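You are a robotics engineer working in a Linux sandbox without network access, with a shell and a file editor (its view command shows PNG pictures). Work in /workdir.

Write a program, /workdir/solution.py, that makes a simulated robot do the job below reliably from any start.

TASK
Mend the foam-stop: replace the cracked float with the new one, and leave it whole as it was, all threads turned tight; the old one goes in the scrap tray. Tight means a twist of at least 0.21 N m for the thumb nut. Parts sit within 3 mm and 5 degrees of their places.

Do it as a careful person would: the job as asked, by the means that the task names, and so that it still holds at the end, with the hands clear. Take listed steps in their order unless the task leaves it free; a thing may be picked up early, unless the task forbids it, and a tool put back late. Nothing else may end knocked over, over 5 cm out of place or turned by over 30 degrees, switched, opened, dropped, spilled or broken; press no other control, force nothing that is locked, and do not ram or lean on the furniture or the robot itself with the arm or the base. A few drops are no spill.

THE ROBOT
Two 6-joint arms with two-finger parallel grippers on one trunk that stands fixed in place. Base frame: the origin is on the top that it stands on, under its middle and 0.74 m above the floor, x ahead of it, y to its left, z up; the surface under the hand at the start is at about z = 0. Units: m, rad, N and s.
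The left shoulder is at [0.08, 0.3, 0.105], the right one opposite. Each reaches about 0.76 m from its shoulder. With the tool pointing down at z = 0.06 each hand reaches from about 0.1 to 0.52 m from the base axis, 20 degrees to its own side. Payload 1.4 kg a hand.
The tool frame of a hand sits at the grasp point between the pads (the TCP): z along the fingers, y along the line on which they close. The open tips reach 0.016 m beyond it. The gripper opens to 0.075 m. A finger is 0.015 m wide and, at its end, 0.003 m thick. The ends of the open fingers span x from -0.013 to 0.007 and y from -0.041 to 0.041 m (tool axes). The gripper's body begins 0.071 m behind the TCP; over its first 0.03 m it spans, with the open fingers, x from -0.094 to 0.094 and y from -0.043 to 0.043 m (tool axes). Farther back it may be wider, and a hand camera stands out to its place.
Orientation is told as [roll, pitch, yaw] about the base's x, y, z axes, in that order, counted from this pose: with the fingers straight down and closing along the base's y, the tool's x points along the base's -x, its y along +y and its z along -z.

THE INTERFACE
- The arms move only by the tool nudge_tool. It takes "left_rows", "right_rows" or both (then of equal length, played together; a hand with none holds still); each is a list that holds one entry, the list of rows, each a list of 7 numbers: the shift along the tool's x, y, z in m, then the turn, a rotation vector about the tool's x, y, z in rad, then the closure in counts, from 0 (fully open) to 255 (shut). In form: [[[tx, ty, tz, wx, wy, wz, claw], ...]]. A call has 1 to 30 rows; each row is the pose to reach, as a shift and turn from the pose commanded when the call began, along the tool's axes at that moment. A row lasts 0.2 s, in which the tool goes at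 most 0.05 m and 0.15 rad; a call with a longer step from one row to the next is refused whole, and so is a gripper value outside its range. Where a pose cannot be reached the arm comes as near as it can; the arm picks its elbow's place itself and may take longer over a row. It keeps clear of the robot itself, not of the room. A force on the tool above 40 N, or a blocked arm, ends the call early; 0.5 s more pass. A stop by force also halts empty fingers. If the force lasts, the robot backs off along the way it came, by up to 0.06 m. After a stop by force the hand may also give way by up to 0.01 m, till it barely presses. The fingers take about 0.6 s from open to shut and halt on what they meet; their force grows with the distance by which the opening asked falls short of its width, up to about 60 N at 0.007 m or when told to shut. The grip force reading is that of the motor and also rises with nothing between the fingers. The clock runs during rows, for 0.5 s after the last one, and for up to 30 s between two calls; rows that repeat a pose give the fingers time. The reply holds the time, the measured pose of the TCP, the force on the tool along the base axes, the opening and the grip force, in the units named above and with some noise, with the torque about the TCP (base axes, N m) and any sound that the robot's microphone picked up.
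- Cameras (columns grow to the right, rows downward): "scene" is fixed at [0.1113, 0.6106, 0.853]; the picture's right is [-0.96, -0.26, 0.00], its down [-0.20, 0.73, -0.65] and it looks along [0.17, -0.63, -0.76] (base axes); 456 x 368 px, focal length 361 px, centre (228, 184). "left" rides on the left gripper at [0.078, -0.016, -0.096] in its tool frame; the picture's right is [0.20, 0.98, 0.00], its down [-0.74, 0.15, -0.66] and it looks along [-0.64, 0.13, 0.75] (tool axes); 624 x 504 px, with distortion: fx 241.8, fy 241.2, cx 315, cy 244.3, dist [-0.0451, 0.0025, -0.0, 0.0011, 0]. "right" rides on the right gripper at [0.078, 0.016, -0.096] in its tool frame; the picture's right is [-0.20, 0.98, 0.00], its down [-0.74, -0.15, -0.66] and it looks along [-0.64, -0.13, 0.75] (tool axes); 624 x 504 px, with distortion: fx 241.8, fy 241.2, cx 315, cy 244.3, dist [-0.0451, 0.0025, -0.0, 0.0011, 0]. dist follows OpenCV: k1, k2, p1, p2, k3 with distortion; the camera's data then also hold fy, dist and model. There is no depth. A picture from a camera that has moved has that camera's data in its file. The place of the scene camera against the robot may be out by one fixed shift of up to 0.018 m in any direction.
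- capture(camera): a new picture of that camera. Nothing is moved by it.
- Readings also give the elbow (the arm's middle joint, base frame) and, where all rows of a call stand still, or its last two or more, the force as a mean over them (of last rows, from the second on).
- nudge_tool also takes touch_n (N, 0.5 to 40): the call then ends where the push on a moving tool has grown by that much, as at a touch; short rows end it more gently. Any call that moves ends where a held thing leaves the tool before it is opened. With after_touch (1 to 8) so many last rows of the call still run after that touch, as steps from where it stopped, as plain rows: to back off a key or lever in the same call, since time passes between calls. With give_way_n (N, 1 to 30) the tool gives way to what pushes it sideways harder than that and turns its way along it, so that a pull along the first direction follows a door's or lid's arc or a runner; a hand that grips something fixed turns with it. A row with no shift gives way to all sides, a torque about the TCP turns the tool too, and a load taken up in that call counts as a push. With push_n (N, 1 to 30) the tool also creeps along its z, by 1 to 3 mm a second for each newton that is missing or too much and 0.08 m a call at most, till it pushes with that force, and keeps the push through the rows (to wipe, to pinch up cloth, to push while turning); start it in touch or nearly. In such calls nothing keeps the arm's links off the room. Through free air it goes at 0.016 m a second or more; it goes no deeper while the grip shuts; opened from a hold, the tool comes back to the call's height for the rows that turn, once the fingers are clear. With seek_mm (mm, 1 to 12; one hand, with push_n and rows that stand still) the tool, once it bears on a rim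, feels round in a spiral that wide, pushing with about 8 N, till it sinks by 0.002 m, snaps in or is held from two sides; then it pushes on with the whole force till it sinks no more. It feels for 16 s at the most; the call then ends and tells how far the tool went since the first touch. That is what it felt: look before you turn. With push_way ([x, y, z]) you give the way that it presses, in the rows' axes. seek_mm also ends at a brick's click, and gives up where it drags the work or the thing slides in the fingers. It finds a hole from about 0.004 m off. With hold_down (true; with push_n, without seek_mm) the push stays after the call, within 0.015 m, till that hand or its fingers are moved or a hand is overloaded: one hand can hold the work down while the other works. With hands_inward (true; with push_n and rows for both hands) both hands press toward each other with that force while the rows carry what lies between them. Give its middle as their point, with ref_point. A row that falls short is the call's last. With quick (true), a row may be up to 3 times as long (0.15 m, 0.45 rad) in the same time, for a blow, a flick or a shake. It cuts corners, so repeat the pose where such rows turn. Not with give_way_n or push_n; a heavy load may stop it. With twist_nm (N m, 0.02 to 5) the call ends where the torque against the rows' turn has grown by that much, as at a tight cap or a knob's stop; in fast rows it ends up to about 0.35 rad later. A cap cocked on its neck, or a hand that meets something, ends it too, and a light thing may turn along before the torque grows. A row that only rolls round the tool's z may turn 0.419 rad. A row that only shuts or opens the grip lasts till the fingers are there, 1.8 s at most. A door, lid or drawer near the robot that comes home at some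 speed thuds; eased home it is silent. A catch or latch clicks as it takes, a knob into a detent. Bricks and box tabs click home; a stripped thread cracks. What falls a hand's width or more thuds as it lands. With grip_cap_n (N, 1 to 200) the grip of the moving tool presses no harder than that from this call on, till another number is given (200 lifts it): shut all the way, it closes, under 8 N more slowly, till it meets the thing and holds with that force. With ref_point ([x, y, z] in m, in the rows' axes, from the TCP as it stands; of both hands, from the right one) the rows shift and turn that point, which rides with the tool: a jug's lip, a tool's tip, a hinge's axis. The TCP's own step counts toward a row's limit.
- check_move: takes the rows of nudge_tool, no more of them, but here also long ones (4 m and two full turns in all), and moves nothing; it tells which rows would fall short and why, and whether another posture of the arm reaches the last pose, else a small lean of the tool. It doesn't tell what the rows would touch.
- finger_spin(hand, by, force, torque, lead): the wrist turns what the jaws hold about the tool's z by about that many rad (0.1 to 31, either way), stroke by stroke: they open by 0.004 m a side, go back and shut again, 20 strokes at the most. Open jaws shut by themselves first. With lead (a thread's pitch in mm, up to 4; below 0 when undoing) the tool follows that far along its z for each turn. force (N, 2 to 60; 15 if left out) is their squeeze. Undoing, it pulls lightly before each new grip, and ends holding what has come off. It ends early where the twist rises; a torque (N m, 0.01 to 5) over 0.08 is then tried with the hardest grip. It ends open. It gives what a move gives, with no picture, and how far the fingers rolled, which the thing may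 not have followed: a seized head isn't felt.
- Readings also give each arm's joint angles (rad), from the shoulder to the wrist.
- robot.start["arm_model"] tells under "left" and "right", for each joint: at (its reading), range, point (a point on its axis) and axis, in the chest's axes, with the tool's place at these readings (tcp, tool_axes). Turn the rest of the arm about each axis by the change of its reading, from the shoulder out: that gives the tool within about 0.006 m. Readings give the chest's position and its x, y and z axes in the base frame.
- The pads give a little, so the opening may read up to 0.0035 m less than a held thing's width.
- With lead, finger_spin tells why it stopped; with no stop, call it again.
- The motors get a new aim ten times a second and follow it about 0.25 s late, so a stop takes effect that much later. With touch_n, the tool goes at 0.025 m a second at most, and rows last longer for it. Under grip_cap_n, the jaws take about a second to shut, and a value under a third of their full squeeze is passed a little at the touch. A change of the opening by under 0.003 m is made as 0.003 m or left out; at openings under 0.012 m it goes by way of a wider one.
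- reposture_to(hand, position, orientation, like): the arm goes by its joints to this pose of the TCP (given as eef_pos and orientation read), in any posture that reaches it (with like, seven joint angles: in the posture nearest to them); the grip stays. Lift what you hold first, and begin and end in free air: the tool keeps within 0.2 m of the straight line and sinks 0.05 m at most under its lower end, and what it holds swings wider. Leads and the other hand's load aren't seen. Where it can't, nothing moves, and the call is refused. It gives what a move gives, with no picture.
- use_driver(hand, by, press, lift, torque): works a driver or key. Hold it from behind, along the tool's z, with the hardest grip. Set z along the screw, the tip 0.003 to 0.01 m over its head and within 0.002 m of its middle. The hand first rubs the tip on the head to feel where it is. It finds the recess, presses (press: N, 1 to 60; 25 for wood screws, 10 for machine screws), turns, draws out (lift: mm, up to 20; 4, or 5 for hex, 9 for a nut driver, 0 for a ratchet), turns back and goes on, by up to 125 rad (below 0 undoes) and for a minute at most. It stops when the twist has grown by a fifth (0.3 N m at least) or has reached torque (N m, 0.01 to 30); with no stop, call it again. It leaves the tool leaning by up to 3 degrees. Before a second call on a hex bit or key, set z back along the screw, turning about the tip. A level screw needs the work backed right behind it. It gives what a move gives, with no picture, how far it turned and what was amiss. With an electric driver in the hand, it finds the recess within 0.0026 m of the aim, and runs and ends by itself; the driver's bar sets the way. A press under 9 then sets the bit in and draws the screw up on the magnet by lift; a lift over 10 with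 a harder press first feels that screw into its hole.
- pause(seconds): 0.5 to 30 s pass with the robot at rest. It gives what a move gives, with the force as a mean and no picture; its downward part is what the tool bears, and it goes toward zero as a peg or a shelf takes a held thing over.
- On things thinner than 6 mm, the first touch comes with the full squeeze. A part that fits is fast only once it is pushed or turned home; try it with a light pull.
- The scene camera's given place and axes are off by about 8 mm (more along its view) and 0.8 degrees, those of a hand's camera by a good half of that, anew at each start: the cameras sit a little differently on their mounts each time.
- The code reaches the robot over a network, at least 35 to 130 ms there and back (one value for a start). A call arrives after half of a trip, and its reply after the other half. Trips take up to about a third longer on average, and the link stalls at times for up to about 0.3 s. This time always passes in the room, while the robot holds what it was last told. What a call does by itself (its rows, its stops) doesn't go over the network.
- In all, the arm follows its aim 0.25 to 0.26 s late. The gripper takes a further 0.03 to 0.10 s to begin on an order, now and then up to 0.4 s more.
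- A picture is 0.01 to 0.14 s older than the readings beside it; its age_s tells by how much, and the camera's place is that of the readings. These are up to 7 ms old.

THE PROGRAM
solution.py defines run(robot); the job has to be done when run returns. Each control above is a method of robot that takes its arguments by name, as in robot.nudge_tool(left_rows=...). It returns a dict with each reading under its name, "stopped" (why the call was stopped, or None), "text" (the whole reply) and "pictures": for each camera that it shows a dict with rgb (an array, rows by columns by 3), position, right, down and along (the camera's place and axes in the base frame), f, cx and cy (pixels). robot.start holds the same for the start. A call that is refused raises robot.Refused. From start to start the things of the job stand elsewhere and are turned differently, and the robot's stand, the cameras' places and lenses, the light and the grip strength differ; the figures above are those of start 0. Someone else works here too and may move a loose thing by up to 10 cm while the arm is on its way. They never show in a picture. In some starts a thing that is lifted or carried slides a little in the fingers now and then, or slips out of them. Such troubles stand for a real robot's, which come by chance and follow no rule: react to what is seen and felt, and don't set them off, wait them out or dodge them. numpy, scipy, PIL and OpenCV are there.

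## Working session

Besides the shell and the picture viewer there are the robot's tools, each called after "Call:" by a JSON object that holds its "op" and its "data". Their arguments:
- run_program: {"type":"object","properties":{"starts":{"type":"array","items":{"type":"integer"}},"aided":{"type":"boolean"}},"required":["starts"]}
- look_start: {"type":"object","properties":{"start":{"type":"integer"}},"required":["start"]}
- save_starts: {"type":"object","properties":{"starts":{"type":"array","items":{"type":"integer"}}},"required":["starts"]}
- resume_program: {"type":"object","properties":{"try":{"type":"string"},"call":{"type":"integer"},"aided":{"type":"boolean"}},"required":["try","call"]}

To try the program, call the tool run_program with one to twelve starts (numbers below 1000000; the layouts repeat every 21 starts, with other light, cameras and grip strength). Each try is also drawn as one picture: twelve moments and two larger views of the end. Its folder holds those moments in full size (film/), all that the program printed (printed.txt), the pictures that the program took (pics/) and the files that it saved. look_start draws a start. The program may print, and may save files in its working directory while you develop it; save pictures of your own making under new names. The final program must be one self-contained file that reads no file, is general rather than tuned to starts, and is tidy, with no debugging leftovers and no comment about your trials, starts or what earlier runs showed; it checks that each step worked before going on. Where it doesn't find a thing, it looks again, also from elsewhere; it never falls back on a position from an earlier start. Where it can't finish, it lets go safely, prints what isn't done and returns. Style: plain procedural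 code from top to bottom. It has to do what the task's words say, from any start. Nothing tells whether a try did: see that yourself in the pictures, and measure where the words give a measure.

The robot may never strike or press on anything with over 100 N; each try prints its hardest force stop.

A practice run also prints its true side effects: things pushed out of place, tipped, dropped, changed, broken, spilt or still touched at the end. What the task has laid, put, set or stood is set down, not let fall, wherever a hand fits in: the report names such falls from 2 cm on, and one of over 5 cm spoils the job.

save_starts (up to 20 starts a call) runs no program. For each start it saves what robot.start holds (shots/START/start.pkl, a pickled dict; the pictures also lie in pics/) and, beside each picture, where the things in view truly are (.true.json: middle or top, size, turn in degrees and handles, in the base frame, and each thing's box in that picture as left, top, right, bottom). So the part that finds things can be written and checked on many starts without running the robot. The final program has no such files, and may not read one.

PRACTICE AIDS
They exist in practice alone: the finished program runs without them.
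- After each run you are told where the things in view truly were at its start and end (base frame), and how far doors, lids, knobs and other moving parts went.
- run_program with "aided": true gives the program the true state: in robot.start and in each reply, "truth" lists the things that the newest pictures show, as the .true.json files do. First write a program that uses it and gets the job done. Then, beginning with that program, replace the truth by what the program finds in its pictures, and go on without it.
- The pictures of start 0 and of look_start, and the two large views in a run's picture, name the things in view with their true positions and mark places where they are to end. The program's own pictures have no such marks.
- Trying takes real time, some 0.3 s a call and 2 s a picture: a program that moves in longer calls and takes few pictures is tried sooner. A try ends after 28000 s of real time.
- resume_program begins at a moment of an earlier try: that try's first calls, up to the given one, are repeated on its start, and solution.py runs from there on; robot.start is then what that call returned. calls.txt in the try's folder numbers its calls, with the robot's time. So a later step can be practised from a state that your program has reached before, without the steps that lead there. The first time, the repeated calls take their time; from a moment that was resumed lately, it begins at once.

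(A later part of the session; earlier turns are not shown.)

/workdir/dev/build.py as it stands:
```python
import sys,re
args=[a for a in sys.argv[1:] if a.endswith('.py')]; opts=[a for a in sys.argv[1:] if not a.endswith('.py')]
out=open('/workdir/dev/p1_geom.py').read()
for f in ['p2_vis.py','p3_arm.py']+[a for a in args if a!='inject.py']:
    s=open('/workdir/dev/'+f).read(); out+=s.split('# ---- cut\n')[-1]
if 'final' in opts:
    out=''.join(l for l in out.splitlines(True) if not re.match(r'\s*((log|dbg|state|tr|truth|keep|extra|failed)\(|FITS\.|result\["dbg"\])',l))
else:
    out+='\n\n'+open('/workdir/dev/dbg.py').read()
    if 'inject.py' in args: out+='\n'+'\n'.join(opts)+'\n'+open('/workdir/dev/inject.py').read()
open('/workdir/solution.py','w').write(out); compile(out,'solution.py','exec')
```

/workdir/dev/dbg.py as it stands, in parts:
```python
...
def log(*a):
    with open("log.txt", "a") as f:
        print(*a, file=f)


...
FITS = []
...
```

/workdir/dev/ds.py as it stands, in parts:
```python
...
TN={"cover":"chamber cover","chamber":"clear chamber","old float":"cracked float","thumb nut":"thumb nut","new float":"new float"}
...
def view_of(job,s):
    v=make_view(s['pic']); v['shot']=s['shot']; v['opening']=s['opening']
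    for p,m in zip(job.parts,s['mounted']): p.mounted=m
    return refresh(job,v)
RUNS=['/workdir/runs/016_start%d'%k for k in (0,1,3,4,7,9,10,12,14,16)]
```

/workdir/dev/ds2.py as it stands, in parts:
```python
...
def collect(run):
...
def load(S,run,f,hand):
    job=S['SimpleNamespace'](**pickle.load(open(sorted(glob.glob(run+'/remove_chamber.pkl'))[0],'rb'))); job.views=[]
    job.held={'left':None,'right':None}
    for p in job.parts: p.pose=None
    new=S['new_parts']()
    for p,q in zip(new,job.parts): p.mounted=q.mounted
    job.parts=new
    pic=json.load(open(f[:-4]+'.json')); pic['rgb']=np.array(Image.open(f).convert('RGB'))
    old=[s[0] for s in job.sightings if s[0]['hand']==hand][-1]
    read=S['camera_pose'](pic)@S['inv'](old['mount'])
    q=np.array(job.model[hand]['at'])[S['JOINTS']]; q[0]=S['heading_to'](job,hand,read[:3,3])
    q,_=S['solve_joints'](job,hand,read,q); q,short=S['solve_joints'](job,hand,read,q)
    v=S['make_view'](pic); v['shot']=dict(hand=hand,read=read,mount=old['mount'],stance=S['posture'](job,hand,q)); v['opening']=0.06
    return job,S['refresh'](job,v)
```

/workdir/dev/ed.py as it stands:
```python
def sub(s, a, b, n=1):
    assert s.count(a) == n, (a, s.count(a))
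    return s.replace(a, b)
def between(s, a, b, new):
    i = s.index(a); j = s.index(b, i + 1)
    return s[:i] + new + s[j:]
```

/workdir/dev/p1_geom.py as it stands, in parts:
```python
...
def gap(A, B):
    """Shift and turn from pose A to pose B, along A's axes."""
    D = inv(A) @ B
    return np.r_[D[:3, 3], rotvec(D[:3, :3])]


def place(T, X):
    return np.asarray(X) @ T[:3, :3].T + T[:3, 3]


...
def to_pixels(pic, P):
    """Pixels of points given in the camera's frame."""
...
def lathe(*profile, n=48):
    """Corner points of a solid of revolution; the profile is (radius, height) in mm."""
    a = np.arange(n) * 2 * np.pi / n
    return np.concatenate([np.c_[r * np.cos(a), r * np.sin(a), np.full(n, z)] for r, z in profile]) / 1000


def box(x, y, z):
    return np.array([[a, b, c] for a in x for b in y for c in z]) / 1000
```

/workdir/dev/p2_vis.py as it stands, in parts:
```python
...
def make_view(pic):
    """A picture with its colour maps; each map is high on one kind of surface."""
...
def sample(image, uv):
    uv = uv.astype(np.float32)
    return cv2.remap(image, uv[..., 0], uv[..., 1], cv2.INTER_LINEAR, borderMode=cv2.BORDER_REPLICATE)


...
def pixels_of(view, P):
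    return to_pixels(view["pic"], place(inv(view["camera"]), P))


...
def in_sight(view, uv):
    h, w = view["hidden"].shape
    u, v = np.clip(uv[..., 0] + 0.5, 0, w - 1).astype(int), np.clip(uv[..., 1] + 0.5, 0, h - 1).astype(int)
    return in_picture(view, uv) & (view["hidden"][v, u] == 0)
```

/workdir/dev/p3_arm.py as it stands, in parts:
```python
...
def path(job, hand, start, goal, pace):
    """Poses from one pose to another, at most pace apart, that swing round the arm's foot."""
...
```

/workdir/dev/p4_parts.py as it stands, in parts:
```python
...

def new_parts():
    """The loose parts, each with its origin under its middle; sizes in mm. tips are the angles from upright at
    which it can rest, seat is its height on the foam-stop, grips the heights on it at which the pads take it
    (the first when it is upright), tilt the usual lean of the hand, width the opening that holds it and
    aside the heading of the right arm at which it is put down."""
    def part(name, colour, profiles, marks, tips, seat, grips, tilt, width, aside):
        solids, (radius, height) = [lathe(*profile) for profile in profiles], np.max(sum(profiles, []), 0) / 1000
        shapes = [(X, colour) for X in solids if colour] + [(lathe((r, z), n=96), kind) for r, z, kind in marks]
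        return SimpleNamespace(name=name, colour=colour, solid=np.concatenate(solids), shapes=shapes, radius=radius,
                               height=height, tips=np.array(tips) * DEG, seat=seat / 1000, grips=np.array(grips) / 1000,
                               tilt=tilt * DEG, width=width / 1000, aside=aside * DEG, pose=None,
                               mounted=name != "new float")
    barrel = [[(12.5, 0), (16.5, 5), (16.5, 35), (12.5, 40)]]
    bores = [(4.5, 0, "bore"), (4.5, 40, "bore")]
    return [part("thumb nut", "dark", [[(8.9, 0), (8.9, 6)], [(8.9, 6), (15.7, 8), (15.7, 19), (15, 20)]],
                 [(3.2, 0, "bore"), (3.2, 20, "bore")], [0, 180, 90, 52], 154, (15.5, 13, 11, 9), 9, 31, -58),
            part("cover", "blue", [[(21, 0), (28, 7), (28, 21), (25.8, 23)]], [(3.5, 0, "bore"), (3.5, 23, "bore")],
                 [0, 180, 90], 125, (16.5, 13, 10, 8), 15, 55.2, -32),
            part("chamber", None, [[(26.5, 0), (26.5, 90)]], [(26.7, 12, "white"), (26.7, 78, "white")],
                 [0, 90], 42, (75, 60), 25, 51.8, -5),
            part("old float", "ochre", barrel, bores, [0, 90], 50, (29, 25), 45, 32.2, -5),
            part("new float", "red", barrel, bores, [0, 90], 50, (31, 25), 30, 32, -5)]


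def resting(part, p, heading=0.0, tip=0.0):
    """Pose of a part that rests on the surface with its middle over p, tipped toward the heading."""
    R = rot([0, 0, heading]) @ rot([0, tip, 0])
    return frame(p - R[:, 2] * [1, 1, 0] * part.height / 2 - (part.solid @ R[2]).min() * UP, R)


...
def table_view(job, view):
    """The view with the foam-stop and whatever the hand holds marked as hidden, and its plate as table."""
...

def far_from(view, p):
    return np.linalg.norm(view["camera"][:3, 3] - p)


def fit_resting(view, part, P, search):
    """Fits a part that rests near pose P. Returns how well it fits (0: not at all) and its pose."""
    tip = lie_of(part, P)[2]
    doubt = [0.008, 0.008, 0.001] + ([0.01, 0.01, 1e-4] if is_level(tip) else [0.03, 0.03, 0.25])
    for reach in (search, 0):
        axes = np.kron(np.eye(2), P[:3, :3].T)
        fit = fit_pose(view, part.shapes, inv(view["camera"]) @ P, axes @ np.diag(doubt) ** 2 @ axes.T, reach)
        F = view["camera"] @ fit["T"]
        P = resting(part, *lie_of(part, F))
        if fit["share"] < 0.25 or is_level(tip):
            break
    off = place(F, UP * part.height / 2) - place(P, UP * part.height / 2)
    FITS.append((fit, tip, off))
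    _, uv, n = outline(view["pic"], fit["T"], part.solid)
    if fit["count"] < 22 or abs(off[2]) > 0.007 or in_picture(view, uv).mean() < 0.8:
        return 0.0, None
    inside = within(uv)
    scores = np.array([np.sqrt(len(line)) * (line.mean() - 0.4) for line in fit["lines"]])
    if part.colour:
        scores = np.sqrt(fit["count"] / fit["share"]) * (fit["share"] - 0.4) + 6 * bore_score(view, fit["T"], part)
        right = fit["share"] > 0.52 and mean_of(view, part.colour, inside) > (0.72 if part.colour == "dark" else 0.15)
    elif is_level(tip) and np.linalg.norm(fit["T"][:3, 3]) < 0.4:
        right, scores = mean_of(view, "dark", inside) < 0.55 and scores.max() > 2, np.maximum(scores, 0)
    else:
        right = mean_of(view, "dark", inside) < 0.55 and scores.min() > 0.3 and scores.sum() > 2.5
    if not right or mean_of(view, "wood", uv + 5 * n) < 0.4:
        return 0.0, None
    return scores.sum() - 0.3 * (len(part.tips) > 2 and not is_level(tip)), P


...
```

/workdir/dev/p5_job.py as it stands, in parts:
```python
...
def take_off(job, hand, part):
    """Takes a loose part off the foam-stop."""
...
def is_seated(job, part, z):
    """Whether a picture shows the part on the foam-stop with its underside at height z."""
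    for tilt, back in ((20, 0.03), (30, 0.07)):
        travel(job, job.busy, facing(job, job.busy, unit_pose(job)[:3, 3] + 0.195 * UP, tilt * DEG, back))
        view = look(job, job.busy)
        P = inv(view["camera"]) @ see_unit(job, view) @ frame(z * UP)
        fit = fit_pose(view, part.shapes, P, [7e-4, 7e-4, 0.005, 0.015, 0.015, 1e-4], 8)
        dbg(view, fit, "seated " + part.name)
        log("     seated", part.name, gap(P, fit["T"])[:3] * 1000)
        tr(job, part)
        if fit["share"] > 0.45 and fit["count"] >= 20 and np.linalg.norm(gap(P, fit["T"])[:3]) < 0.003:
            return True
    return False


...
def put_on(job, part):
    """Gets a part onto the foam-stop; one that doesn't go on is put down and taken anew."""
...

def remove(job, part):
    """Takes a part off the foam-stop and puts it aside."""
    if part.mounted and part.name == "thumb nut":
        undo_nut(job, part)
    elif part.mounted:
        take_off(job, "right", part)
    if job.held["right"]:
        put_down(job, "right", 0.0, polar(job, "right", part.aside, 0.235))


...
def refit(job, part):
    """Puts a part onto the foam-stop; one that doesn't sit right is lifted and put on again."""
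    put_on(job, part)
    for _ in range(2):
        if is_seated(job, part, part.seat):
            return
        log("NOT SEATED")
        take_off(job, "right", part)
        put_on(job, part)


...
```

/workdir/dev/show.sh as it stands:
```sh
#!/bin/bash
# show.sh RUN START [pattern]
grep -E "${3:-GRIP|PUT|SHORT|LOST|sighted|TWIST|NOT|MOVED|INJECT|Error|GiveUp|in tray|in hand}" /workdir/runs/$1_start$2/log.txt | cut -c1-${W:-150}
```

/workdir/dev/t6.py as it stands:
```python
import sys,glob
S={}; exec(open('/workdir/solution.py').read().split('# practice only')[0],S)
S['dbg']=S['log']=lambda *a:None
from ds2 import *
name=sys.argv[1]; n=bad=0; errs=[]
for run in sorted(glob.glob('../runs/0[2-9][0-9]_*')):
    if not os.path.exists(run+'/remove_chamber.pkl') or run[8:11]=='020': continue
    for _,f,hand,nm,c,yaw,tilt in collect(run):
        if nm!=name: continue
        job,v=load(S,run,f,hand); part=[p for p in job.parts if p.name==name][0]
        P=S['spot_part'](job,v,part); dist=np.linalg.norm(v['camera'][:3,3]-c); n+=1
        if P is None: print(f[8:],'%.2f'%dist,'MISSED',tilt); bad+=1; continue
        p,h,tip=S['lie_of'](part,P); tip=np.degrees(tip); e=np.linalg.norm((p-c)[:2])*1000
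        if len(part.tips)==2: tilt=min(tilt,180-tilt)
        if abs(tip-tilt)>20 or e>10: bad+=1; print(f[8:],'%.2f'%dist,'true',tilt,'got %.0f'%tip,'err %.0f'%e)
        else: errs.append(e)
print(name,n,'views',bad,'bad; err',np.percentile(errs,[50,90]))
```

```bash
cd /workdir/dev; W=150 ./show.sh 032 23 "GRIP|PUT|SHORT|LOST|sighted|TWIST|NOT|MOVED|INJECT|Error|GiveUp|in tray|in hand|seated|TRUE chamber cover" | tail -90 | head -70; for s in 17 19 25 28; do echo == $s; grep -B6 -A1 MOVED ../runs/032_start$s/log.txt | cut -c1-170; done
```

```text
INJECT PLAN {np.str_('cover'): 0.9181745084909181, np.str_('new float'): 0.8750701024617292}
  sighted new float [ 363.59 -302.92    0.  ] [0. 0.] 0.34
  sighted new float [ 360.28 -303.45    0.  ] [0. 0.] 0.32
t=143 PUT thumb nut [ 187.89 -497.19    0.  ] z [ 0.01  0.01 -1.  ]
  sighted thumb nut [ 185.87 -498.11    0.  ] [0. 0.] 0.17
     TRUE chamber cover [0.294, -0.153, 0.186] yaw -90.0 tilt 0
t=172 PUT cover [ 263.42 -417.6     0.  ] z [ 0.23 -0.13 -0.96]
  sighted cover [ 264.12 -417.62    0.  ] [0. 0.] 0.17
     TRUE chamber cover [0.268, -0.417, 0.012] yaw -152.0 tilt 0
t=200 PUT chamber [ 378.5  -403.62    0.  ] z [ 0.4  -0.13 -0.91]
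  sighted chamber [ 377.52 -403.84    0.  ] [0. 0.] 0.21
  in tray 1260 1356.5690504793893
t=253 GRIP right new float cost 0.3 z [ 0.5  -0.01 -0.87] at [ 357.78 -303.42   35.33] after None
  sighted new float [ 357.22 -302.22    0.  ] [0. 0.] 0.17
     in hand [ 0.97 -0.09  0.97 -0.15 -0.07 -0.  ] 0.71 60
  fit 38 seated new float [(0.82, 62)]
     seated new float [-0.72 -0.18 -0.37]
t=284 GRIP right chamber cost 0.1 z [ 0.4  -0.13 -0.91] at [ 375.51 -403.18   79.53] after None
  sighted chamber [ 377.58 -404.69    0.  ] [0. 0.] 0.22
     in hand [-0.93 -0.04  1.12  0.1   0.08 -0.  ] 0.59 34
  fit 43 seated chamber [(0.77, 54)]
     seated chamber [ 0.43 -0.07  2.29]
t=315 GRIP right cover cost 0.1 z [ 0.22 -0.13 -0.97] at [ 263.   -416.97   21.33] after None
  sighted cover [ 264.44 -418.2     0.  ] [0. 0.] 0.17
     TRUE chamber cover [0.268, -0.417, 0.012] yaw -152.0 tilt 0
INJECT DROP cover [ 292.49 -143.06  196.9 ]
t=335 LOST cover right [ 295.   -153.73  211.44] tilt 14.8 y_z 0.1 open 0.0 grip 40.4 F [0.2, -0.2, 0.0] M [-0.03, -0.02, 0.01] None
  fit 46 seated cover [(0.04, 4)]
     seated cover [-0.1   0.07 -3.7 ]
     TRUE chamber cover [0.22, -0.219, 0.014] yaw 48.0 tilt 174
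  fit 48 seated cover [(0.02, 2)]
     seated cover [-0.01  0.09  2.92]
     TRUE chamber cover [0.22, -0.219, 0.014] yaw 48.0 tilt 174
  sighted cover [ 222.04 -220.57    0.  ] [ 22.69 180.  ] 0.30
     TRUE chamber cover [0.22, -0.219, 0.014] yaw 48.0 tilt 174
  sighted cover [ 220.14 -219.82    0.  ] [0. 0.] 0.31
     TRUE chamber cover [0.22, -0.219, 0.014] yaw 48.0 tilt 174
t=347 GRIP right cover cost 1.5 z [ 0.25 -0.08 -0.97] at [ 218.91 -219.41   21.33] after None
  sighted cover [ 218.65 -219.3     0.  ] [0. 0.] 0.17
     TRUE chamber cover [0.22, -0.219, 0.014] yaw 48.0 tilt 174
     in hand [-0.25 -0.23 -0.28  0.13 -4.56 -0.  ] 0.52 56
     TRUE chamber cover [0.296, -0.152, 0.204] yaw 99.0 tilt 174
     in hand [ 0.14 -0.37  0.48  0.12 -4.99 -0.  ] 0.6 65
     TRUE chamber cover [0.297, -0.15, 0.203] yaw 99.0 tilt 178
     in hand [ 0.67 -0.35 -0.69  0.08 -4.72 -0.  ] 0.64 70
     TRUE chamber cover [0.297, -0.151, 0.2] yaw 98.0 tilt 178
  fit 60 seated cover [(0.77, 82)]
     seated cover [ 0.45 -0.61  2.64]
     TRUE chamber cover [0.296, -0.152, 0.144] yaw 98.0 tilt 180
t=393 GRIP right thumb nut cost 0.2 z [ 0.08 -0.13 -0.99] at [ 185.45 -497.45   20.44] after None
  sighted thumb nut [ 186.5  -498.01    0.  ] [0. 0.] 0.17
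     in hand [-0.45  0.29  0.86 -0.14  2.1   0.  ] 0.91 42
LOST at regrip
  fit 65 seated thumb nut [(0.91, 51)]
     seated thumb nut [-0.05  0.03  0.59]
LOST at regrip
  fit 68 seated thumb nut [(0.91, 51)]
     seated thumb nut [ 0.05 -0.2   0.99]
LOST at regrip
  fit 71 seated thumb nut [(0.91, 51)]
     seated thumb nut [-0.04 -0.11  0.77]
LOST at regrip
  fit 74 seated thumb nut [(0.91, 51)]
     seated thumb nut [ 0.06 -0.27  0.75]
LOST at regrip
  fit 77 seated thumb nut [(0.96, 54)]
     seated thumb nut [-0.02 -0.13  1.01]
LOST at regrip
  fit 80 seated thumb nut [(0.96, 54)]
     seated thumb nut [-0.02 -0.24  0.33]
== 17
== 19
     TRUE new float [0.445, -0.157, 0.017] yaw 41.0 tilt 90
t=293 feel 19.8 right [ 436.96 -151.88   25.77] tilt 48.4 y_z 0.1 open 0.0597 grip 0.1 F [-0.8, -0.8, 1.5] M [-0.02, 0.02, 0.02] None
t=294 feel 19.8 right [ 437.17 -152.07   18.42] tilt 48.4 y_z -0.5 open 0.0597 grip 0.1 F [-1.5, -1.2, 0.6] M [0.01, 0.01, -0.01] None
t=297 shut on new float right [ 439.91 -149.99   17.21] tilt 47.6 y_z 0.5 open 0.0318 grip 26.0 F [-0.7, 0.5, 0.3] M [-0.05, 0.02, -0.01] None
     check [ 368.18 -366.39   28.79] [ 0.14  0.66 -0.74] 9 every row is in reach
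t=297 PUT new float [ 368.22 -365.69    0.  ] z [ 0.14  0.66 -0.74]
t=303 MOVED leaflet [0.539, -0.023, 0.133] [0.545, -0.02, 0.133]
     bare [ 368.22 -365.69    0.  ] 0.24920127795527156 1.0 0.0 0.064078026
== 25
== 28
  fit 84 cover [(0.91, 121)]
  sighted cover [ 435.71 -266.75    0.  ] [0. 0.] 0.17
     TRUE chamber cover [0.437, -0.265, 0.012] yaw -144.0 tilt 0
t=475 feel 21.3 right [ 435.2  -267.75   27.14] tilt 15.4 y_z 0.2 open 0.0746 grip 0.0 F [-1.1, -0.3, 2.7] M [0.24, -0.34, 0.04] None
t=476 feel 21.3 right [ 436.3  -265.78   25.95] tilt 16.0 y_z 0.5 open 0.0747 grip 0.1 F [0.2, -0.2, 0.1] M [0.0, 0.06, 0.04] stopped in row 2 (right hand): the force on 
t=480 shut on cover right [ 434.93 -266.78   23.77] tilt 15.1 y_z -0.1 open 0.0553 grip 22.0 F [0.3, -0.4, 1.4] M [0.02, -0.01, -0.03] None
t=485 MOVED leaflet [0.561, -0.25, 0.133] [0.565, -0.249, 0.133]
  fit 85 unit [(0.78, 153)]
```

```bash
cd /workdir/dev; ls ../runs/032_start23/*cover*.jpg; python3 - <<'E'
from PIL import Image
import glob
fs=[f for f in sorted(glob.glob('../runs/032_start23/d0[456]*cover.jpg')) if f[-20:].split('/')[-1][:4] in () or True]
fs=[f for f in fs if any(k in f for k in ('d045','d049','d050','d051','d052','d054','d060'))]
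print(fs)
m=Image.new('RGB',(1400,1000))
for i,f in enumerate(fs[:4]): m.paste(Image.open(f).crop((280,0,980,500)) if i<2 else Image.open(f).crop((280,150,980,650)),(700*(i%2),500*(i//2)))
m.save('/tmp/a.png')
E
```

```text
../runs/032_start23/d028_cover.jpg
../runs/032_start23/d044_cover.jpg
../runs/032_start23/d046_seated_cover.jpg
../runs/032_start23/d048_seated_cover.jpg
../runs/032_start23/d049_cover.jpg
../runs/032_start23/d050_cover.jpg
../runs/032_start23/d051_cover.jpg
../runs/032_start23/d052_cover.jpg
../runs/032_start23/d054_held_cover.jpg
../runs/032_start23/d056_held_cover.jpg
../runs/032_start23/d058_held_cover.jpg
../runs/032_start23/d060_seated_cover.jpg
['../runs/032_start23/d049_cover.jpg', '../runs/032_start23/d050_cover.jpg', '../runs/032_start23/d051_cover.jpg', '../runs/032_start23/d052_cover.jpg', '../runs/032_start23/d054_held_cover.jpg', '../runs/032_start23/d060_seated_cover.jpg']
```

View /tmp/a.png

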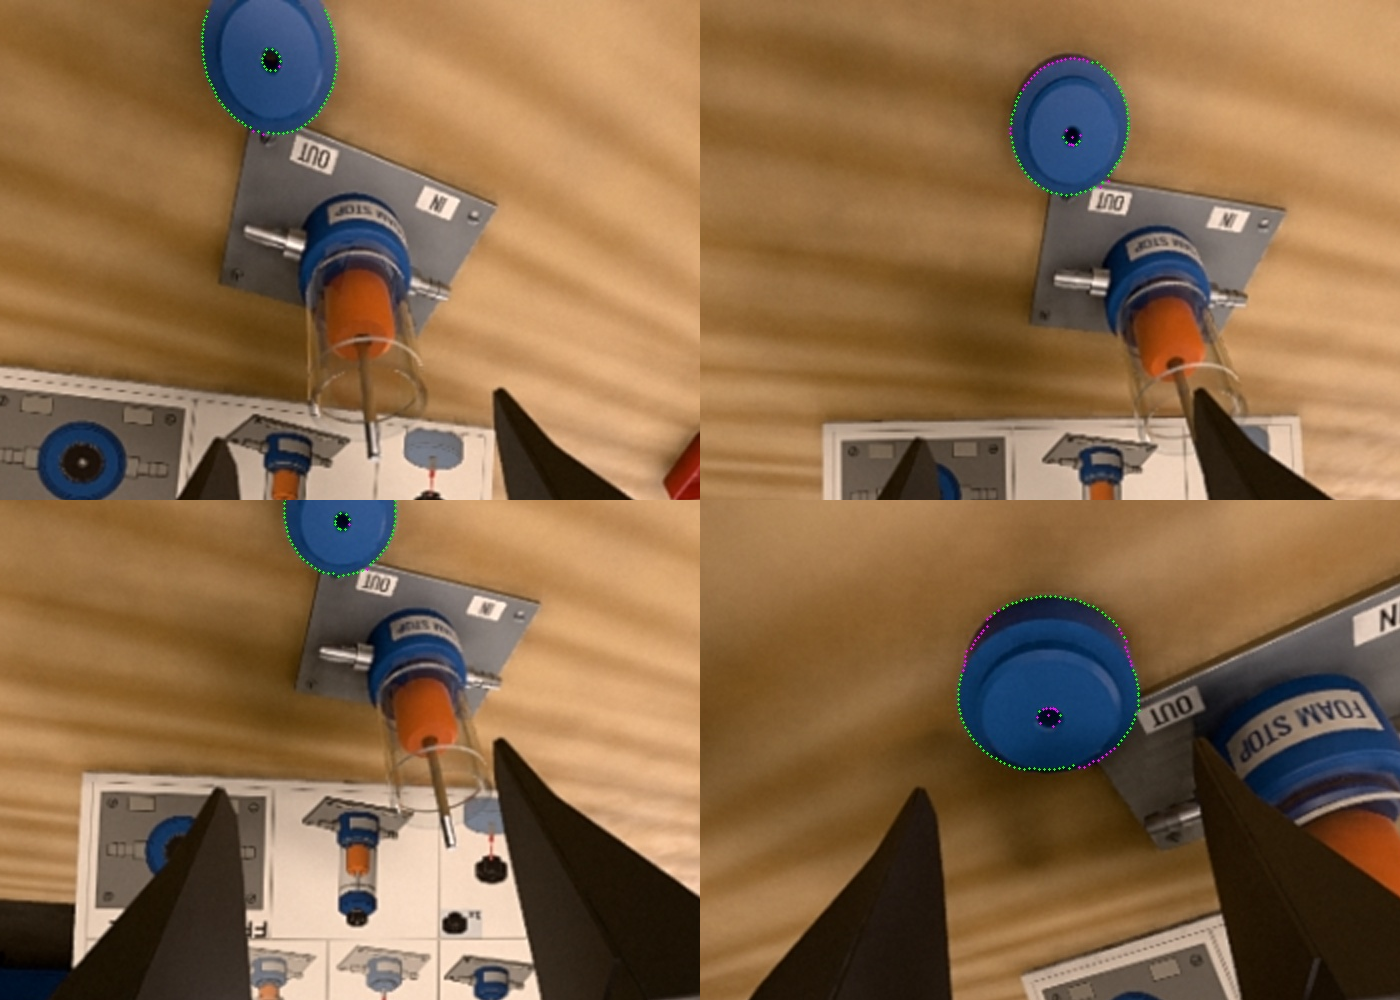

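```bash
cd /workdir/dev; cat ds.py t1.py; ls ../runs/*/ds2.pkl | wc -l
```

```text
import pickle,glob,sys
sys.path.insert(0,'/workdir')
import solution as S
from solution import *
S.dbg=lambda *a:None
S.log=lambda *a:None
TN={"cover":"chamber cover","chamber":"clear chamber","old float":"cracked float","thumb nut":"thumb nut","new float":"new float"}
def load(d):
    job=SimpleNamespace(**pickle.load(open(d+'/end.pkl','rb')))
    job.parts=new_parts(); job.held={"left":None,"right":None}
    out=[]
    for tag,pic,shot,opening,truth,mounted in pickle.load(open(d+'/shots.pkl','rb')):
        out.append(dict(tag=tag,pic=pic,shot=shot,opening=opening,truth={t['name']:t for t in truth if 'centre' in t},mounted=mounted))
    return job,out
def view_of(job,s):
    v=make_view(s['pic']); v['shot']=s['shot']; v['opening']=s['opening']
    for p,m in zip(job.parts,s['mounted']): p.mounted=m
    return refresh(job,v)
RUNS=['/workdir/runs/016_start%d'%k for k in (0,1,3,4,7,9,10,12,14,16)]
from ds import *
import time,multiprocessing as mp
from PIL import Image,ImageDraw
name=sys.argv[1]
def one(d):
    job,shots=load(d); part=[p for p in job.parts if p.name==name][0]; res=[]
    for k,s in enumerate(shots):
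        if s['tag'] not in ('out','near '+name): continue
        v=view_of(job,s); t=s['truth'].get(TN[name])
        if part.mounted: continue
        t0=time.time(); P=spot_part(job,v,part); dt=time.time()-t0
        vis=False; dist=0
        if t:
            c=np.array(t['centre']); tv=table_view(job,v)
            vis=in_sight(tv,pixels_of(v,c+box([-12,12],[-12,12],[-8,8]))).mean()>0.9; dist=np.linalg.norm(c-v['camera'][:3,3])
        fs=[f for f in S.FITS if P is None or np.linalg.norm((v['camera']@f[0]['T']-P)[:3,3])<0.01]
        best=max(fs,key=lambda f:f[0]['share']*np.sqrt(f[0]['count']),default=None)
        b="sh %.2f n %d tip %.0f dz %.1f"%(best[0]["share"],best[0]["count"],best[1]/DEG,best[2][2]*1000) if best else ''
        if P is None: r='miss' if vis and dist<0.5 else 'none'; e=0
        else:
            p,h,tip=lie_of(part,P); e=np.linalg.norm(p[:2]-t['centre'][:2])*1000 if t else 999
            tt=t['tilt'] if t else 0
            if len(part.tips)==2: tt=min(tt,180-tt)
            r='FALSE' if e>30 else 'tip' if abs(tip/DEG-tt)>25 else 'ok'
        im=None
        if r not in('ok','none'):
            u=pixels_of(v,(place(P,UP*part.height/2) if P is not None else c)[None])[0]; w=70 if name=='chamber' else 40
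            im=Image.fromarray(s['pic']['rgb']).crop((int(u[0])-w,int(u[1])-w,int(u[0])+w,int(u[1])+w)).resize((240,240),Image.BICUBIC); D=ImageDraw.Draw(im)
            if best and 'dbg' in best[0]:
                for q,g in zip(*best[0]['dbg'][:2]):
                    q=(q+0.5-np.array([int(u[0])-w,int(u[1])-w]))*120/w; D.ellipse([q[0]-1,q[1]-1,q[0]+1,q[1]+1],fill=(0,255,0) if g else (255,0,255))
            im=im.rotate(180); D=ImageDraw.Draw(im); D.text((2,2),'%s %s %d %s d%.2f\n%s'%(r,d[-2:],k,s['tag'][:4],dist,b),fill=(255,255,0))
        res.append((r,s['tag'][:4],e,best[0]['share'] if best else 0,dt,im))
    return res
with mp.Pool(2) as p: R=sum(p.map(one,RUNS),[])
from collections import Counter
print(name,dict(Counter((r[1],r[0]) for r in R)), 'time',max(r[4] for r in R))
for tag in ('near','out'):
    a=np.array([r[2:4] for r in R if r[0]=='ok' and r[1]==tag]); print(tag,'err',np.percentile(a[:,0],[50,90,100]),'share',np.percentile(a[:,1],[0,10,50]))
T=[r[5] for r in sorted(R,key=lambda r:r[0],reverse=True) if r[5]]
if len(T)>32: T=T[:16]+T[16::max(1,(len(T)-16)//16)][:16]
W=Image.new('RGB',(240*8,240*max(1,(len(T)+7)//8)))
for k,im in enumerate(T): W.paste(im,(k%8*240,k//8*240))
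W.save('/tmp/%s.png'%name.replace(' ','_'))
18
```

```bash
cd /workdir/dev; export OMP_NUM_THREADS=1; python3 build.py p4_parts.py p5_job.py; sed -i 's/job.parts=new_parts(); job.held={"left":None,"right":None}/job.parts=new_parts(); job.held={"left":None,"right":None}; job.tray=None/' ds.py
cat > t9.py <<'E'
# gathers (view, T, true tilt, dist) of level parts for feature work
import sys,glob,os,pickle
from ds import *
import ds2
name=sys.argv[1]; out=[]
def add(job,v,c,tilt,tag):
    part=[p for p in job.parts if p.name==name][0]
    if 15<tilt<165: return
    tv=table_view(job,v)
    if in_sight(tv,pixels_of(v,c+box([-12,12],[-12,12],[-8,8]))).mean()<0.9 or far_from(v,c)>0.45: return
    Ts=[]
    for tip in (0,np.pi):
        S.FITS.clear(); sc,P=fit_resting(tv,part,resting(part,c*[1,1,0],0,tip),14); f=S.FITS[-1][0]; Ts.append((sc,f['T'],f['share'],f['count']))
    out.append((dict(pic=v['pic'],hidden=tv['hidden'],camera=v['camera']),Ts,tilt>90,far_from(v,c),tag))
for d in RUNS:
    job,shots=load(d)
    for k,s in enumerate(shots):
        t=s['truth'].get(TN[name])
        if t and t['centre'][2]<0.03 and s['tag'] in ('out','near '+name): add(job,view_of(job,s),np.array(t['centre']),t['tilt'],'%s/%d'%(d[-11:],k))
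for run in sorted(glob.glob('../runs/0[2-9][0-9]_*')):
    if not os.path.exists(run+'/remove_chamber.pkl') or run[8:11]=='020': continue
    for _,f,hand,nm,c,yaw,tilt in ds2.collect(run):
        if nm==name:
            job,v=ds2.load(vars(S),run,f,hand); add(job,v,c,tilt,f[8:])
pickle.dump(out,open('/tmp/level_%s.pkl'%name.replace(' ','_'),'wb')); print(len(out),sum(o[2] for o in out))
E
(python3 t9.py cover & python3 t9.py "thumb nut"; wait)
```

```text
172 30
176 47
```

```bash
cd /workdir/dev; export OMP_NUM_THREADS=1; cat > t10.py <<'E'
import pickle,sys
from ds import *
D=pickle.load(open('/tmp/level_cover.pkl','rb')); part=new_parts()[1]
rows=[]
for v0,Ts,flip,dist,tag in D:
    v=dict(make_view(v0['pic']),hidden=v0['hidden'],camera=v0['camera'])
    f=[]
    for k,(sc,T,sh,n) in enumerate(Ts):
        z=0 if k else 23
        rs=np.arange(14,23.1,1.0)
        uv=to_pixels(v['pic'],place(T,lathe(*[(r,z) for r in rs],n=24))).reshape(len(rs),24,2)
        L=sample(v['maps']['light'],uv); seen=in_sight(v,uv).all(0)
        L=L[:,seen]
        f.append(np.ptp(L,axis=0).mean() if seen.any() else 0)
        f.append(np.abs(L[-2:].mean(0)-L[2:5].mean(0)).mean() if seen.any() else 0)
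    rows.append((flip,dist,Ts[0][0]-Ts[1][0],*f,tag))
for flip in (0,1):
    for lo,hi in ((0,.24),(.24,.36),(.36,.5)):
        a=np.array([r[2:7] for r in rows if r[0]==flip and lo<=r[1]<hi])
        if len(a): print(flip,lo,len(a)); print(np.percentile(a,[0,10,50,90,100],axis=0).T.round(3))
E
python3 t10.py
```

```text
0 0 92
[[0.74 1.98 3.12 5.22 7.53]
 [0.02 0.03 0.03 0.05 0.14]
 [0.01 0.01 0.02 0.02 0.08]
 [0.02 0.03 0.13 0.17 0.25]
 [0.01 0.01 0.06 0.09 0.17]]
0 0.24 48
[[0.   0.95 1.44 2.67 3.85]
 [0.01 0.02 0.04 0.05 0.07]
 [0.01 0.01 0.02 0.03 0.04]
 [0.04 0.06 0.09 0.11 0.14]
 [0.02 0.04 0.06 0.08 0.11]]
0 0.36 2
[[2.77 2.98 3.82 4.66 4.86]
 [0.03 0.03 0.04 0.05 0.05]
 [0.01 0.01 0.02 0.02 0.02]
 [0.09 0.1  0.13 0.16 0.16]
 [0.05 0.06 0.09 0.12 0.13]]
1 0 10
[[-3.67 -3.54 -0.2   0.12  0.89]
 [ 0.18  0.22  0.26  0.3   0.3 ]
 [ 0.14  0.17  0.2   0.23  0.24]
 [ 0.19  0.23  0.3   0.34  0.38]
 [ 0.13  0.14  0.21  0.25  0.26]]
1 0.24 18
[[-6.5  -4.69 -1.37  0.11  0.25]
 [ 0.2   0.23  0.26  0.28  0.29]
 [ 0.13  0.15  0.21  0.23  0.24]
 [ 0.18  0.22  0.26  0.29  0.3 ]
 [ 0.12  0.13  0.18  0.22  0.23]]
1 0.36 2
[[-2.99 -2.94 -2.75 -2.55 -2.51]
 [ 0.25  0.25  0.25  0.25  0.25]
 [ 0.16  0.16  0.18  0.19  0.2 ]
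 [ 0.25  0.25  0.26  0.27  0.27]
 [ 0.14  0.15  0.18  0.21  0.22]]
```

```bash
cd /workdir/dev; export OMP_NUM_THREADS=1; cat > t10.py <<'E'
import pickle,sys
from ds import *
name=sys.argv[1]; lo_,hi_,z=map(float,sys.argv[2:5])
D=pickle.load(open('/tmp/level_%s.pkl'%name,'rb'))
rows=[]
for v0,Ts,flip,dist,tag in D:
    v=dict(make_view(v0['pic']),hidden=v0['hidden'],camera=v0['camera'])
    sc,T,sh,n=Ts[0]
    rs=np.linspace(lo_,hi_,10)
    uv=to_pixels(v['pic'],place(T,lathe(*[(r,z) for r in rs],n=24))).reshape(len(rs),24,2)
    L=sample(v['maps']['light'],uv); seen=in_sight(v,uv).all(0); L=L[:,seen]
    p=np.ptp(L,axis=0) if seen.any() else np.zeros(1)
    rows.append((flip,dist,Ts[0][0]-Ts[1][0],p.mean(),np.median(p),tag))
for flip in (0,1):
    for lo,hi in ((0,.24),(.24,.5)):
        a=np.array([r[2:5] for r in rows if r[0]==flip and lo<=r[1]<hi])
        if len(a): print(flip,lo,len(a)); print(np.percentile(a,[0,5,10,50,90,95,100],axis=0).T.round(3))
for r in rows:
    if (r[2]<0.7)!=r[0] or (r[0] and r[2]>-0.7): print(r[0],np.round(r[1:5],2),r[5])
E
python3 t10.py cover 14 23 23 | head -16; python3 t10.py thumb_nut 6 13 20
```

```text
0 0 92
[[0.74 1.11 1.98 3.12 5.22 5.54 7.53]
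 [0.02 0.02 0.03 0.03 0.05 0.06 0.14]
 [0.01 0.02 0.02 0.03 0.04 0.04 0.08]]
0 0.24 50
[[0.   0.82 0.96 1.45 2.75 3.19 4.86]
 [0.01 0.02 0.02 0.04 0.05 0.06 0.07]
 [0.01 0.01 0.01 0.03 0.04 0.04 0.06]]
1 0 10
[[-3.67 -3.6  -3.54 -0.2   0.12  0.5   0.89]
 [ 0.18  0.2   0.22  0.26  0.3   0.3   0.3 ]
 [ 0.18  0.2   0.21  0.25  0.28  0.29  0.3 ]]
1 0.24 20
[[-6.5  -6.31 -4.23 -1.82  0.1   0.15  0.25]
 [ 0.2   0.21  0.23  0.25  0.28  0.28  0.29]
 [ 0.18  0.19  0.19  0.24  0.27  0.28  0.3 ]]
0 0 88
[[-0.02  0.91  1.82  4.88  6.49  6.61  6.83]
 [ 0.04  0.05  0.06  0.12  0.21  0.29  0.52]
 [ 0.04  0.04  0.05  0.1   0.19  0.27  0.52]]
0 0.24 41
[[-0.45  0.39  0.83  2.4   3.61  3.76  4.11]
 [ 0.06  0.07  0.1   0.28  0.48  0.5   0.56]
 [ 0.05  0.07  0.08  0.26  0.49  0.5   0.54]]
1 0 24
[[-5.2  -5.07 -5.03 -4.66 -0.73 -0.09  0.88]
 [ 0.37  0.42  0.47  0.63  0.84  0.89  0.93]
 [ 0.38  0.39  0.42  0.53  0.74  0.81  0.95]]
1 0.24 23
[[-4.   -3.89 -3.63 -1.42 -0.67 -0.62 -0.47]
 [ 0.43  0.44  0.44  0.56  0.66  0.67  0.74]
 [ 0.35  0.37  0.38  0.5   0.69  0.71  0.77]]
False [0.21 0.57 0.05 0.04] /016_start3/4
False [0.28 0.29 0.11 0.08] /016_start3/27
True [ 0.22 -0.62  0.37  0.38] /016_start4/4
True [ 0.25 -0.64  0.54  0.43] /016_start9/0
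True [0.2  0.88 0.46 0.42] /016_start9/4
False [0.26 0.39 0.36 0.28] 016_start10/0
False [ 0.19 -0.02  0.08  0.07] 016_start10/1
False [0.22 0.22 0.06 0.07] 016_start10/4
False [ 0.28 -0.45  0.14  0.13] 016_start10/20
True [ 0.3  -0.62  0.58  0.62] 024_start10/pics/366_right.png
True [0.15 0.   0.86 0.81] 024_start10/pics/372_right.png
True [ 0.32 -0.47  0.43  0.37] 024_start13/pics/295_right.png
```

```bash
cd /workdir/dev; export OMP_NUM_THREADS=1; python3 - <<'E'
from ed import *
s=open('p4_parts.py').read()
s=sub(s,'''

def new_parts():''','''
# The top faces that are plain, unlike the undersides: from and to which radius, and how much their light may vary.
PLAIN_TOPS = {"thumb nut": (6, 13, 0.28), "cover": (14, 23, 0.09)}


def new_parts():''')
s=sub(s,'def far_from','''def unevenness(view, T, part):
    """Above 0 where the picture shows a step on what should be the part's plain top."""
    inner, outer, most = PLAIN_TOPS[part.name]
    rings = lathe(*[(r, part.height * 1000) for r in np.linspace(inner, outer, 10)], n=24)
    uv = to_pixels(view["pic"], place(T, rings)).reshape(10, 24, 2)
    spans = np.ptp(sample(view["maps"]["light"], uv), axis=0)[in_sight(view, uv).all(0)]
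    most *= max(1.0, np.linalg.norm(T[:3, 3]) / 0.2)
    return np.clip(np.median(spans) / most - 1, 0, 1.5) if len(spans) else 0.0


def far_from''')
s=sub(s,'''        right = fit["share"] > 0.52''','''        scores -= 4 * unevenness(view, fit["T"], part) if tip == 0 and part.name in PLAIN_TOPS else 0
        right = fit["share"] > 0.52''')
open('p4_parts.py','w').write(s)
s=open('p5_job.py').read()
s=sub(s,'''        if fit["share"] > 0.45 and fit["count"] >= 20 and np.linalg.norm(gap(P, fit["T"])[:3]) < 0.003:
            return True
''','''        if fit["share"] > 0.45 and fit["count"] >= 20 and np.linalg.norm(gap(P, fit["T"])[:3]) < 0.003:
            log("     uneven", part.name == "cover" and unevenness(view, fit["T"], part))
            return part.name != "cover" or unevenness(view, fit["T"], part) < 0.4
''')
s=sub(s,'''    """Puts a part onto the foam-stop; one that doesn't sit right is lifted and put on again."""''','''    """Puts a part onto the foam-stop; one that doesn't sit right is put aside, taken anew and put on again."""''')
s=sub(s,'''        take_off(job, "right", part)
        put_on(job, part)
''','''        remove(job, part)
        put_on(job, part)
''')
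open('p5_job.py','w').write(s)
E
python3 build.py p4_parts.py p5_job.py; python3 t1.py cover; python3 t1.py "thumb nut"; (python3 t6.py cover > /tmp/c.txt & python3 t6.py "thumb nut" > /tmp/n.txt; wait); cat /tmp/c.txt /tmp/n.txt; grep -h "seated c\(over\|hamber\) \[ *-\?[0-9]" ../runs/03[02]*/log.txt | sort | uniq | head -70
```

```text
cover {('near', 'ok'): 50, ('out', 'none'): 105, ('out', 'ok'): 34, ('out', 'FALSE'): 1, ('out', 'miss'): 4} time 0.3924872875213623
near err [3.64 6.63 8.78] share [0.71 0.83 0.95]
out err [ 4.08  7.31 12.59] share [0.68 0.78 0.97]
thumb nut {('near', 'ok'): 49, ('out', 'none'): 105, ('out', 'ok'): 38, ('near', 'tip'): 1, ('out', 'tip'): 1} time 2.503810405731201
near err [ 4.6   8.39 11.67] share [0.72 0.79 0.89]
out err [ 5.74  9.84 16.73] share [0.6  0.84 0.97]
030_start22/pics/289_right.png 0.16 true 90.0 got 90 err 11
030_start22/pics/306_right.png 0.18 true 90.0 got 90 err 13
032_start19/pics/270_right.png 0.19 true 0.0 got 0 err 11
cover 91 views 3 bad; err [3.68 7.7 ]
022_start3/pics/281_left.png 0.47 true 90.0 got 52 err 6
022_start3/pics/373_right.png 0.27 MISSED 90.0
022_start6/pics/116_right.png 0.38 true 90.0 got 52 err 7
022_start6/pics/328_right.png 0.16 true 90.0 got 52 err 4
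022_start6/pics/342_right.png 0.16 MISSED 90.0
024_start10/pics/133_right.png 0.32 MISSED 90.0
024_start10/pics/307_right.png 0.15 MISSED 90.0
024_start10/pics/321_right.png 0.15 MISSED 90.0
024_start10/pics/351_right.png 0.15 MISSED 0.0
024_start10/pics/372_right.png 0.15 MISSED 180.0
024_start10/pics/416_right.png 0.15 MISSED 0.0
024_start5/pics/306_right.png 0.31 true 90.0 got 90 err 11
030_start22/pics/131_right.png 0.17 true 0.0 got 0 err 11
030_start22/pics/346_right.png 0.17 true 0.0 got 0 err 12
thumb nut 116 views 14 bad; err [4.44 6.65]
     seated chamber [ 0.08  0.1  -0.06]
     seated chamber [ 0.11  0.1  -0.05]
     seated chamber [ 0.16 -0.02  1.14]
     seated chamber [ 0.24 -0.01  5.24]
     seated chamber [ 0.43 -0.07  2.29]
     seated chamber [ 0.47 -0.26  2.01]
     seated chamber [ 0.51 -0.41  0.75]
     seated chamber [ 0.52 -0.23  1.74]
     seated chamber [0.05 0.07 1.63]
     seated chamber [0.07 0.04 1.61]
     seated chamber [0.09 0.07 1.28]
     seated chamber [0.14 0.17 4.88]
     seated chamber [0.15 0.2  0.31]
     seated chamber [0.16 0.03 4.68]
     seated chamber [0.16 0.15 0.89]
     seated chamber [0.17 0.22 0.78]
     seated chamber [0.2  0.02 4.69]
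     seated chamber [0.2  0.21 0.78]
     seated chamber [0.23 0.11 0.87]
     seated chamber [0.3  0.05 1.6 ]
     seated cover [ 0.04 -0.    2.58]
     seated cover [ 0.05 -0.13 -0.79]
     seated cover [ 0.09 -0.01 -0.16]
     seated cover [ 0.14 -0.29  0.08]
     seated cover [ 0.17 -0.08  0.21]
     seated cover [ 0.19 -0.14  0.16]
     seated cover [ 0.23  0.19 -0.03]
     seated cover [ 0.45 -0.61  2.64]
     seated cover [-0.01  0.09  2.92]
     seated cover [-0.05  0.15  0.42]
     seated cover [-0.06  0.02 -5.79]
     seated cover [-0.1   0.07 -3.7 ]
     seated cover [0.01 0.13 3.72]
     seated cover [0.13 0.12 0.09]
     seated cover [0.14 0.07 0.08]
```

```bash
cd /workdir/dev; export OMP_NUM_THREADS=1; grep -h -B1 -A1 "seated chamber \[ *-\?[0-9]" ../runs/0[23]*/log.txt | grep -v '^--' | paste - - - | awk '{$1=$1};1' | sed 's/fit [0-9]* seated chamber//; s/seated chamber//; s/TRUE clear chamber//' | sort -t'(' -k2 | cut -c1-100; python3 t8.py "thumb nut" 024_start10/pics/351_right.png 024_start10/pics/416_right.png 024_start10/pics/372_right.png 024_start10/pics/307_right.png 022_start6/pics/342_right.png
```

```text
 [(0.22, 15)]  [ 0.24 -0.01 5.24]  [0.223, -0.487, 0.026] yaw 13.0 tilt 90
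 [(0.22, 15)]  [0.14 0.17 4.88]  [0.357, -0.414, 0.027] yaw -149.0 tilt 90
 [(0.23, 16)]  [0.16 0.03 4.68]  [0.383, -0.355, 0.027] yaw 47.0 tilt 90
 [(0.23, 16)]  [0.2 0.02 4.69]  [0.381, -0.204, 0.027] yaw 168.0 tilt 90
 [(0.24, 16)]  [ 0.07 -0.1 2.77]  [0.144, -0.303, 0.026] yaw -144.0 tilt 90
 [(0.24, 17)]  [ 0.24 -0.03 4.87]  [0.144, -0.303, 0.026] yaw -144.0 tilt 90
 [(0.24, 17)]  [-0.05 -0.12 1.52]  [0.144, -0.303, 0.026] yaw -144.0 tilt 90
 [(0.25, 18)]  [ 0.06 -0.02 1.19]  [0.144, -0.303, 0.026] yaw -144.0 tilt 90
 [(0.26, 19)]  [0.07 0.04 1.61]  [0.223, -0.487, 0.026] yaw 13.0 tilt 90
 [(0.26, 19)]  [0.09 0.07 1.28]  [0.381, -0.204, 0.027] yaw 168.0 tilt 90
 [(0.29, 21)]  [0.05 0.07 1.63]  [0.357, -0.414, 0.027] yaw -149.0 tilt 90
 [(0.32, 23)]  [ 0.16 -0.02 1.14]  [0.383, -0.355, 0.027] yaw 47.0 tilt 90
 [(0.69, 47)]  [ 0.11 0.1 -0.05]  [0.295, -0.102, 0.087] yaw -82.0 tilt 0
 [(0.71, 48)]  [ 0.43 -0.21 1.63]  [0.296, -0.152, 0.087] yaw -91.0 tilt 0
 [(0.72, 49)]  [ 0.07 0.04 -0.15]  [0.245, -0.152, 0.087] yaw -86.0 tilt 0
 [(0.72, 49)]  [ 0.13 0.04 -0.17]  [0.245, -0.152, 0.087] yaw -45.0 tilt 0
 [(0.73, 51)]  [0.15 0.2 0.31]  [0.295, -0.152, 0.087] yaw -90.0 tilt 0
 [(0.74, 50)]  [ 0.08 0.1 -0.06]  [0.295, -0.102, 0.087] yaw -82.0 tilt 0
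 [(0.74, 52)]  [ 0.39 -0.13 0.81]  [0.295, -0.152, 0.087] yaw -130.0 tilt 0
 [(0.74, 52)]  [ 0.44 -0.15 1.87]  [0.296, -0.152, 0.087] yaw -90.0 tilt 0
 [(0.75, 51)]  [ 0.52 -0.23 1.74]  [0.296, -0.152, 0.087] yaw -90.0 tilt 0
 [(0.76, 52)]  [ 0.38 -0.14 1.55]  [0.296, -0.152, 0.087] yaw -91.0 tilt 0
 [(0.76, 52)]  [0.21 0.21 1. ]  [0.245, -0.152, 0.087] yaw -85.0 tilt 0
 [(0.76, 53)]  [0.3 0.09 1.31]  [0.246, -0.152, 0.087] yaw -85.0 tilt 0
 [(0.77, 54)]  [ 0.43 -0.07 2.29]  [0.296, -0.152, 0.087] yaw -91.0 tilt 0
 [(0.78, 53)]  [ 0.45 -0.04 2.08]  [0.296, -0.152, 0.087] yaw -90.0 tilt 0
 [(0.78, 53)]  [0.3 0.05 1.6 ]  [0.295, -0.152, 0.087] yaw 134.0 tilt 0
 [(0.79, 54)]  [ 0.32 -0.48 -0.09]  [0.295, -0.153, 0.087] yaw -91.0 tilt 0
 [(0.79, 54)]  [ 0.41 -0.17 0.99]  [0.295, -0.103, 0.087] yaw -88.0 tilt 0
 [(0.79, 54)]  [ 0.55 -0.37 1.79]  [0.296, -0.152, 0.087] yaw -90.0 tilt 0
 [(0.79, 55)]  [ 0.36 -0.02 1.42]  [0.295, -0.102, 0.087] yaw -80.0 tilt 0
 [(0.79, 55)]  [0.17 0.22 0.78]  [0.295, -0.152, 0.087] yaw -90.0 tilt 0
 [(0.79, 55)]  [0.23 0.11 0.87]  [0.295, -0.102, 0.087] yaw -16.0 tilt 0
 [(0.8, 56)]  [ 0.35 -0.1 1.36]  [0.295, -0.102, 0.087] yaw -80.0 tilt 0
 [(0.8, 56)]  [0.16 0.15 0.89]  [0.245, -0.152, 0.087] yaw 142.0 tilt 0
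 [(0.81, 55)]  [ 0.51 -0.41 0.75]  [0.246, -0.153, 0.087] yaw -90.0 tilt 0
 [(0.81, 57)]  [0.2 0.21 0.78]  [0.295, -0.152, 0.087] yaw -90.0 tilt 0
 [(0.82, 56)]  [ 0.4 -0.48 -0.3 ]  [0.295, -0.153, 0.087] yaw -91.0 tilt 0
 [(0.82, 56)]  [ 0.54 -0.24 1.94]  [0.296, -0.102, 0.087] yaw -90.0 tilt 0
 [(0.82, 56)]  [0.21 0.02 1.09] RESULT True
 [(0.83, 58)]  [ 0.4 -0.14 2.02]  [0.296, -0.152, 0.087] yaw -90.0 tilt 0
 [(0.84, 57)]  [ 0.39 -0.13 1.58]  [0.295, -0.102, 0.087] yaw -89.0 tilt 0
 [(0.84, 59)]  [ 0.47 -0.26 2.01]  [0.296, -0.152, 0.087] yaw -25.0 tilt 0
 [(0.87, 59)]  [0.3 0.17 2.11]  [0.296, -0.152, 0.087] yaw -91.0 tilt 0
 [(0.87, 61)]  [ 0.43 -0.29 2. ]  [0.296, -0.152, 0.087] yaw -90.0 tilt 0
 [(0.89, 62)]  [0.27 0.26 2.15]  [0.296, -0.152, 0.087] yaw -1.0 tilt 0
../runs/024_start10/pics/351_right.png true (array([ 0.21, -0.52,  0.01]), 108.0, 0.0) 16
   tip 0 sh 0.72 n 56 dz -1.1 col 1.00 wood 0.82 bore 0.00
   tip 180 sh 0.35 n 28 dz 0.5 col 0.99 wood 0.85 bore 0.00
   tip 90 sh 0.27 n 28 dz -0.7 col 0.87 wood 0.92 bore -0.00
   tip 52 sh 0.26 n 23 dz -1.0 col 0.96 wood 0.85 bore 0.28
../runs/024_start10/pics/416_right.png true (array([ 0.21, -0.52,  0.01]), -99.0, 0.0) 24
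   tip 0 sh 0.59 n 44 dz -1.0 col 1.00 wood 0.82 bore 0.00
   tip 180 sh 0.35 n 16 dz 1.1 col 0.31 wood 0.41 bore 0.00
   tip 90 sh 0.28 n 28 dz -0.5 col 0.85 wood 0.88 bore 0.00
   tip 52 sh 0.25 n 21 dz -0.4 col 0.96 wood 0.87 bore 0.00
../runs/024_start10/pics/372_right.png true (array([ 0.19, -0.46,  0.01]), -16.0, 180.0) 16
   tip 180 sh 0.50 n 42 dz -0.3 col 1.00 wood 0.94 bore 0.21
   tip 52 sh 0.28 n 28 dz 0.3 col 0.87 wood 1.00 bore -0.17
   tip 90 sh 0.27 n 28 dz 0.2 col 0.90 wood 1.00 bore -0.05
   tip 0 sh 0.23 n 20 dz 0.2 col 0.99 wood 0.93 bore -0.10
../runs/024_start10/pics/307_right.png true (array([ 0.41, -0.25,  0.02]), -90.0, 90.0) 16
   tip 90 sh 0.63 n 12 dz -0.3 col 0.65 wood 0.29 bore 0.00
../runs/022_start6/pics/342_right.png true (array([ 0.2 , -0.51,  0.01]), 123.0, 90.0) 40
   tip 90 sh 0.65 n 13 dz -0.0 col 0.81 wood 0.66 bore 0.00
   tip 0 sh 0.57 n 36 dz -0.2 col 1.00 wood 0.77 bore 0.28
   tip 52 sh 0.41 n 26 dz 0.4 col 1.00 wood 0.76 bore 0.28
   tip 180 sh 0.30 n 18 dz 0.3 col 1.00 wood 0.65 bore -0.12
```

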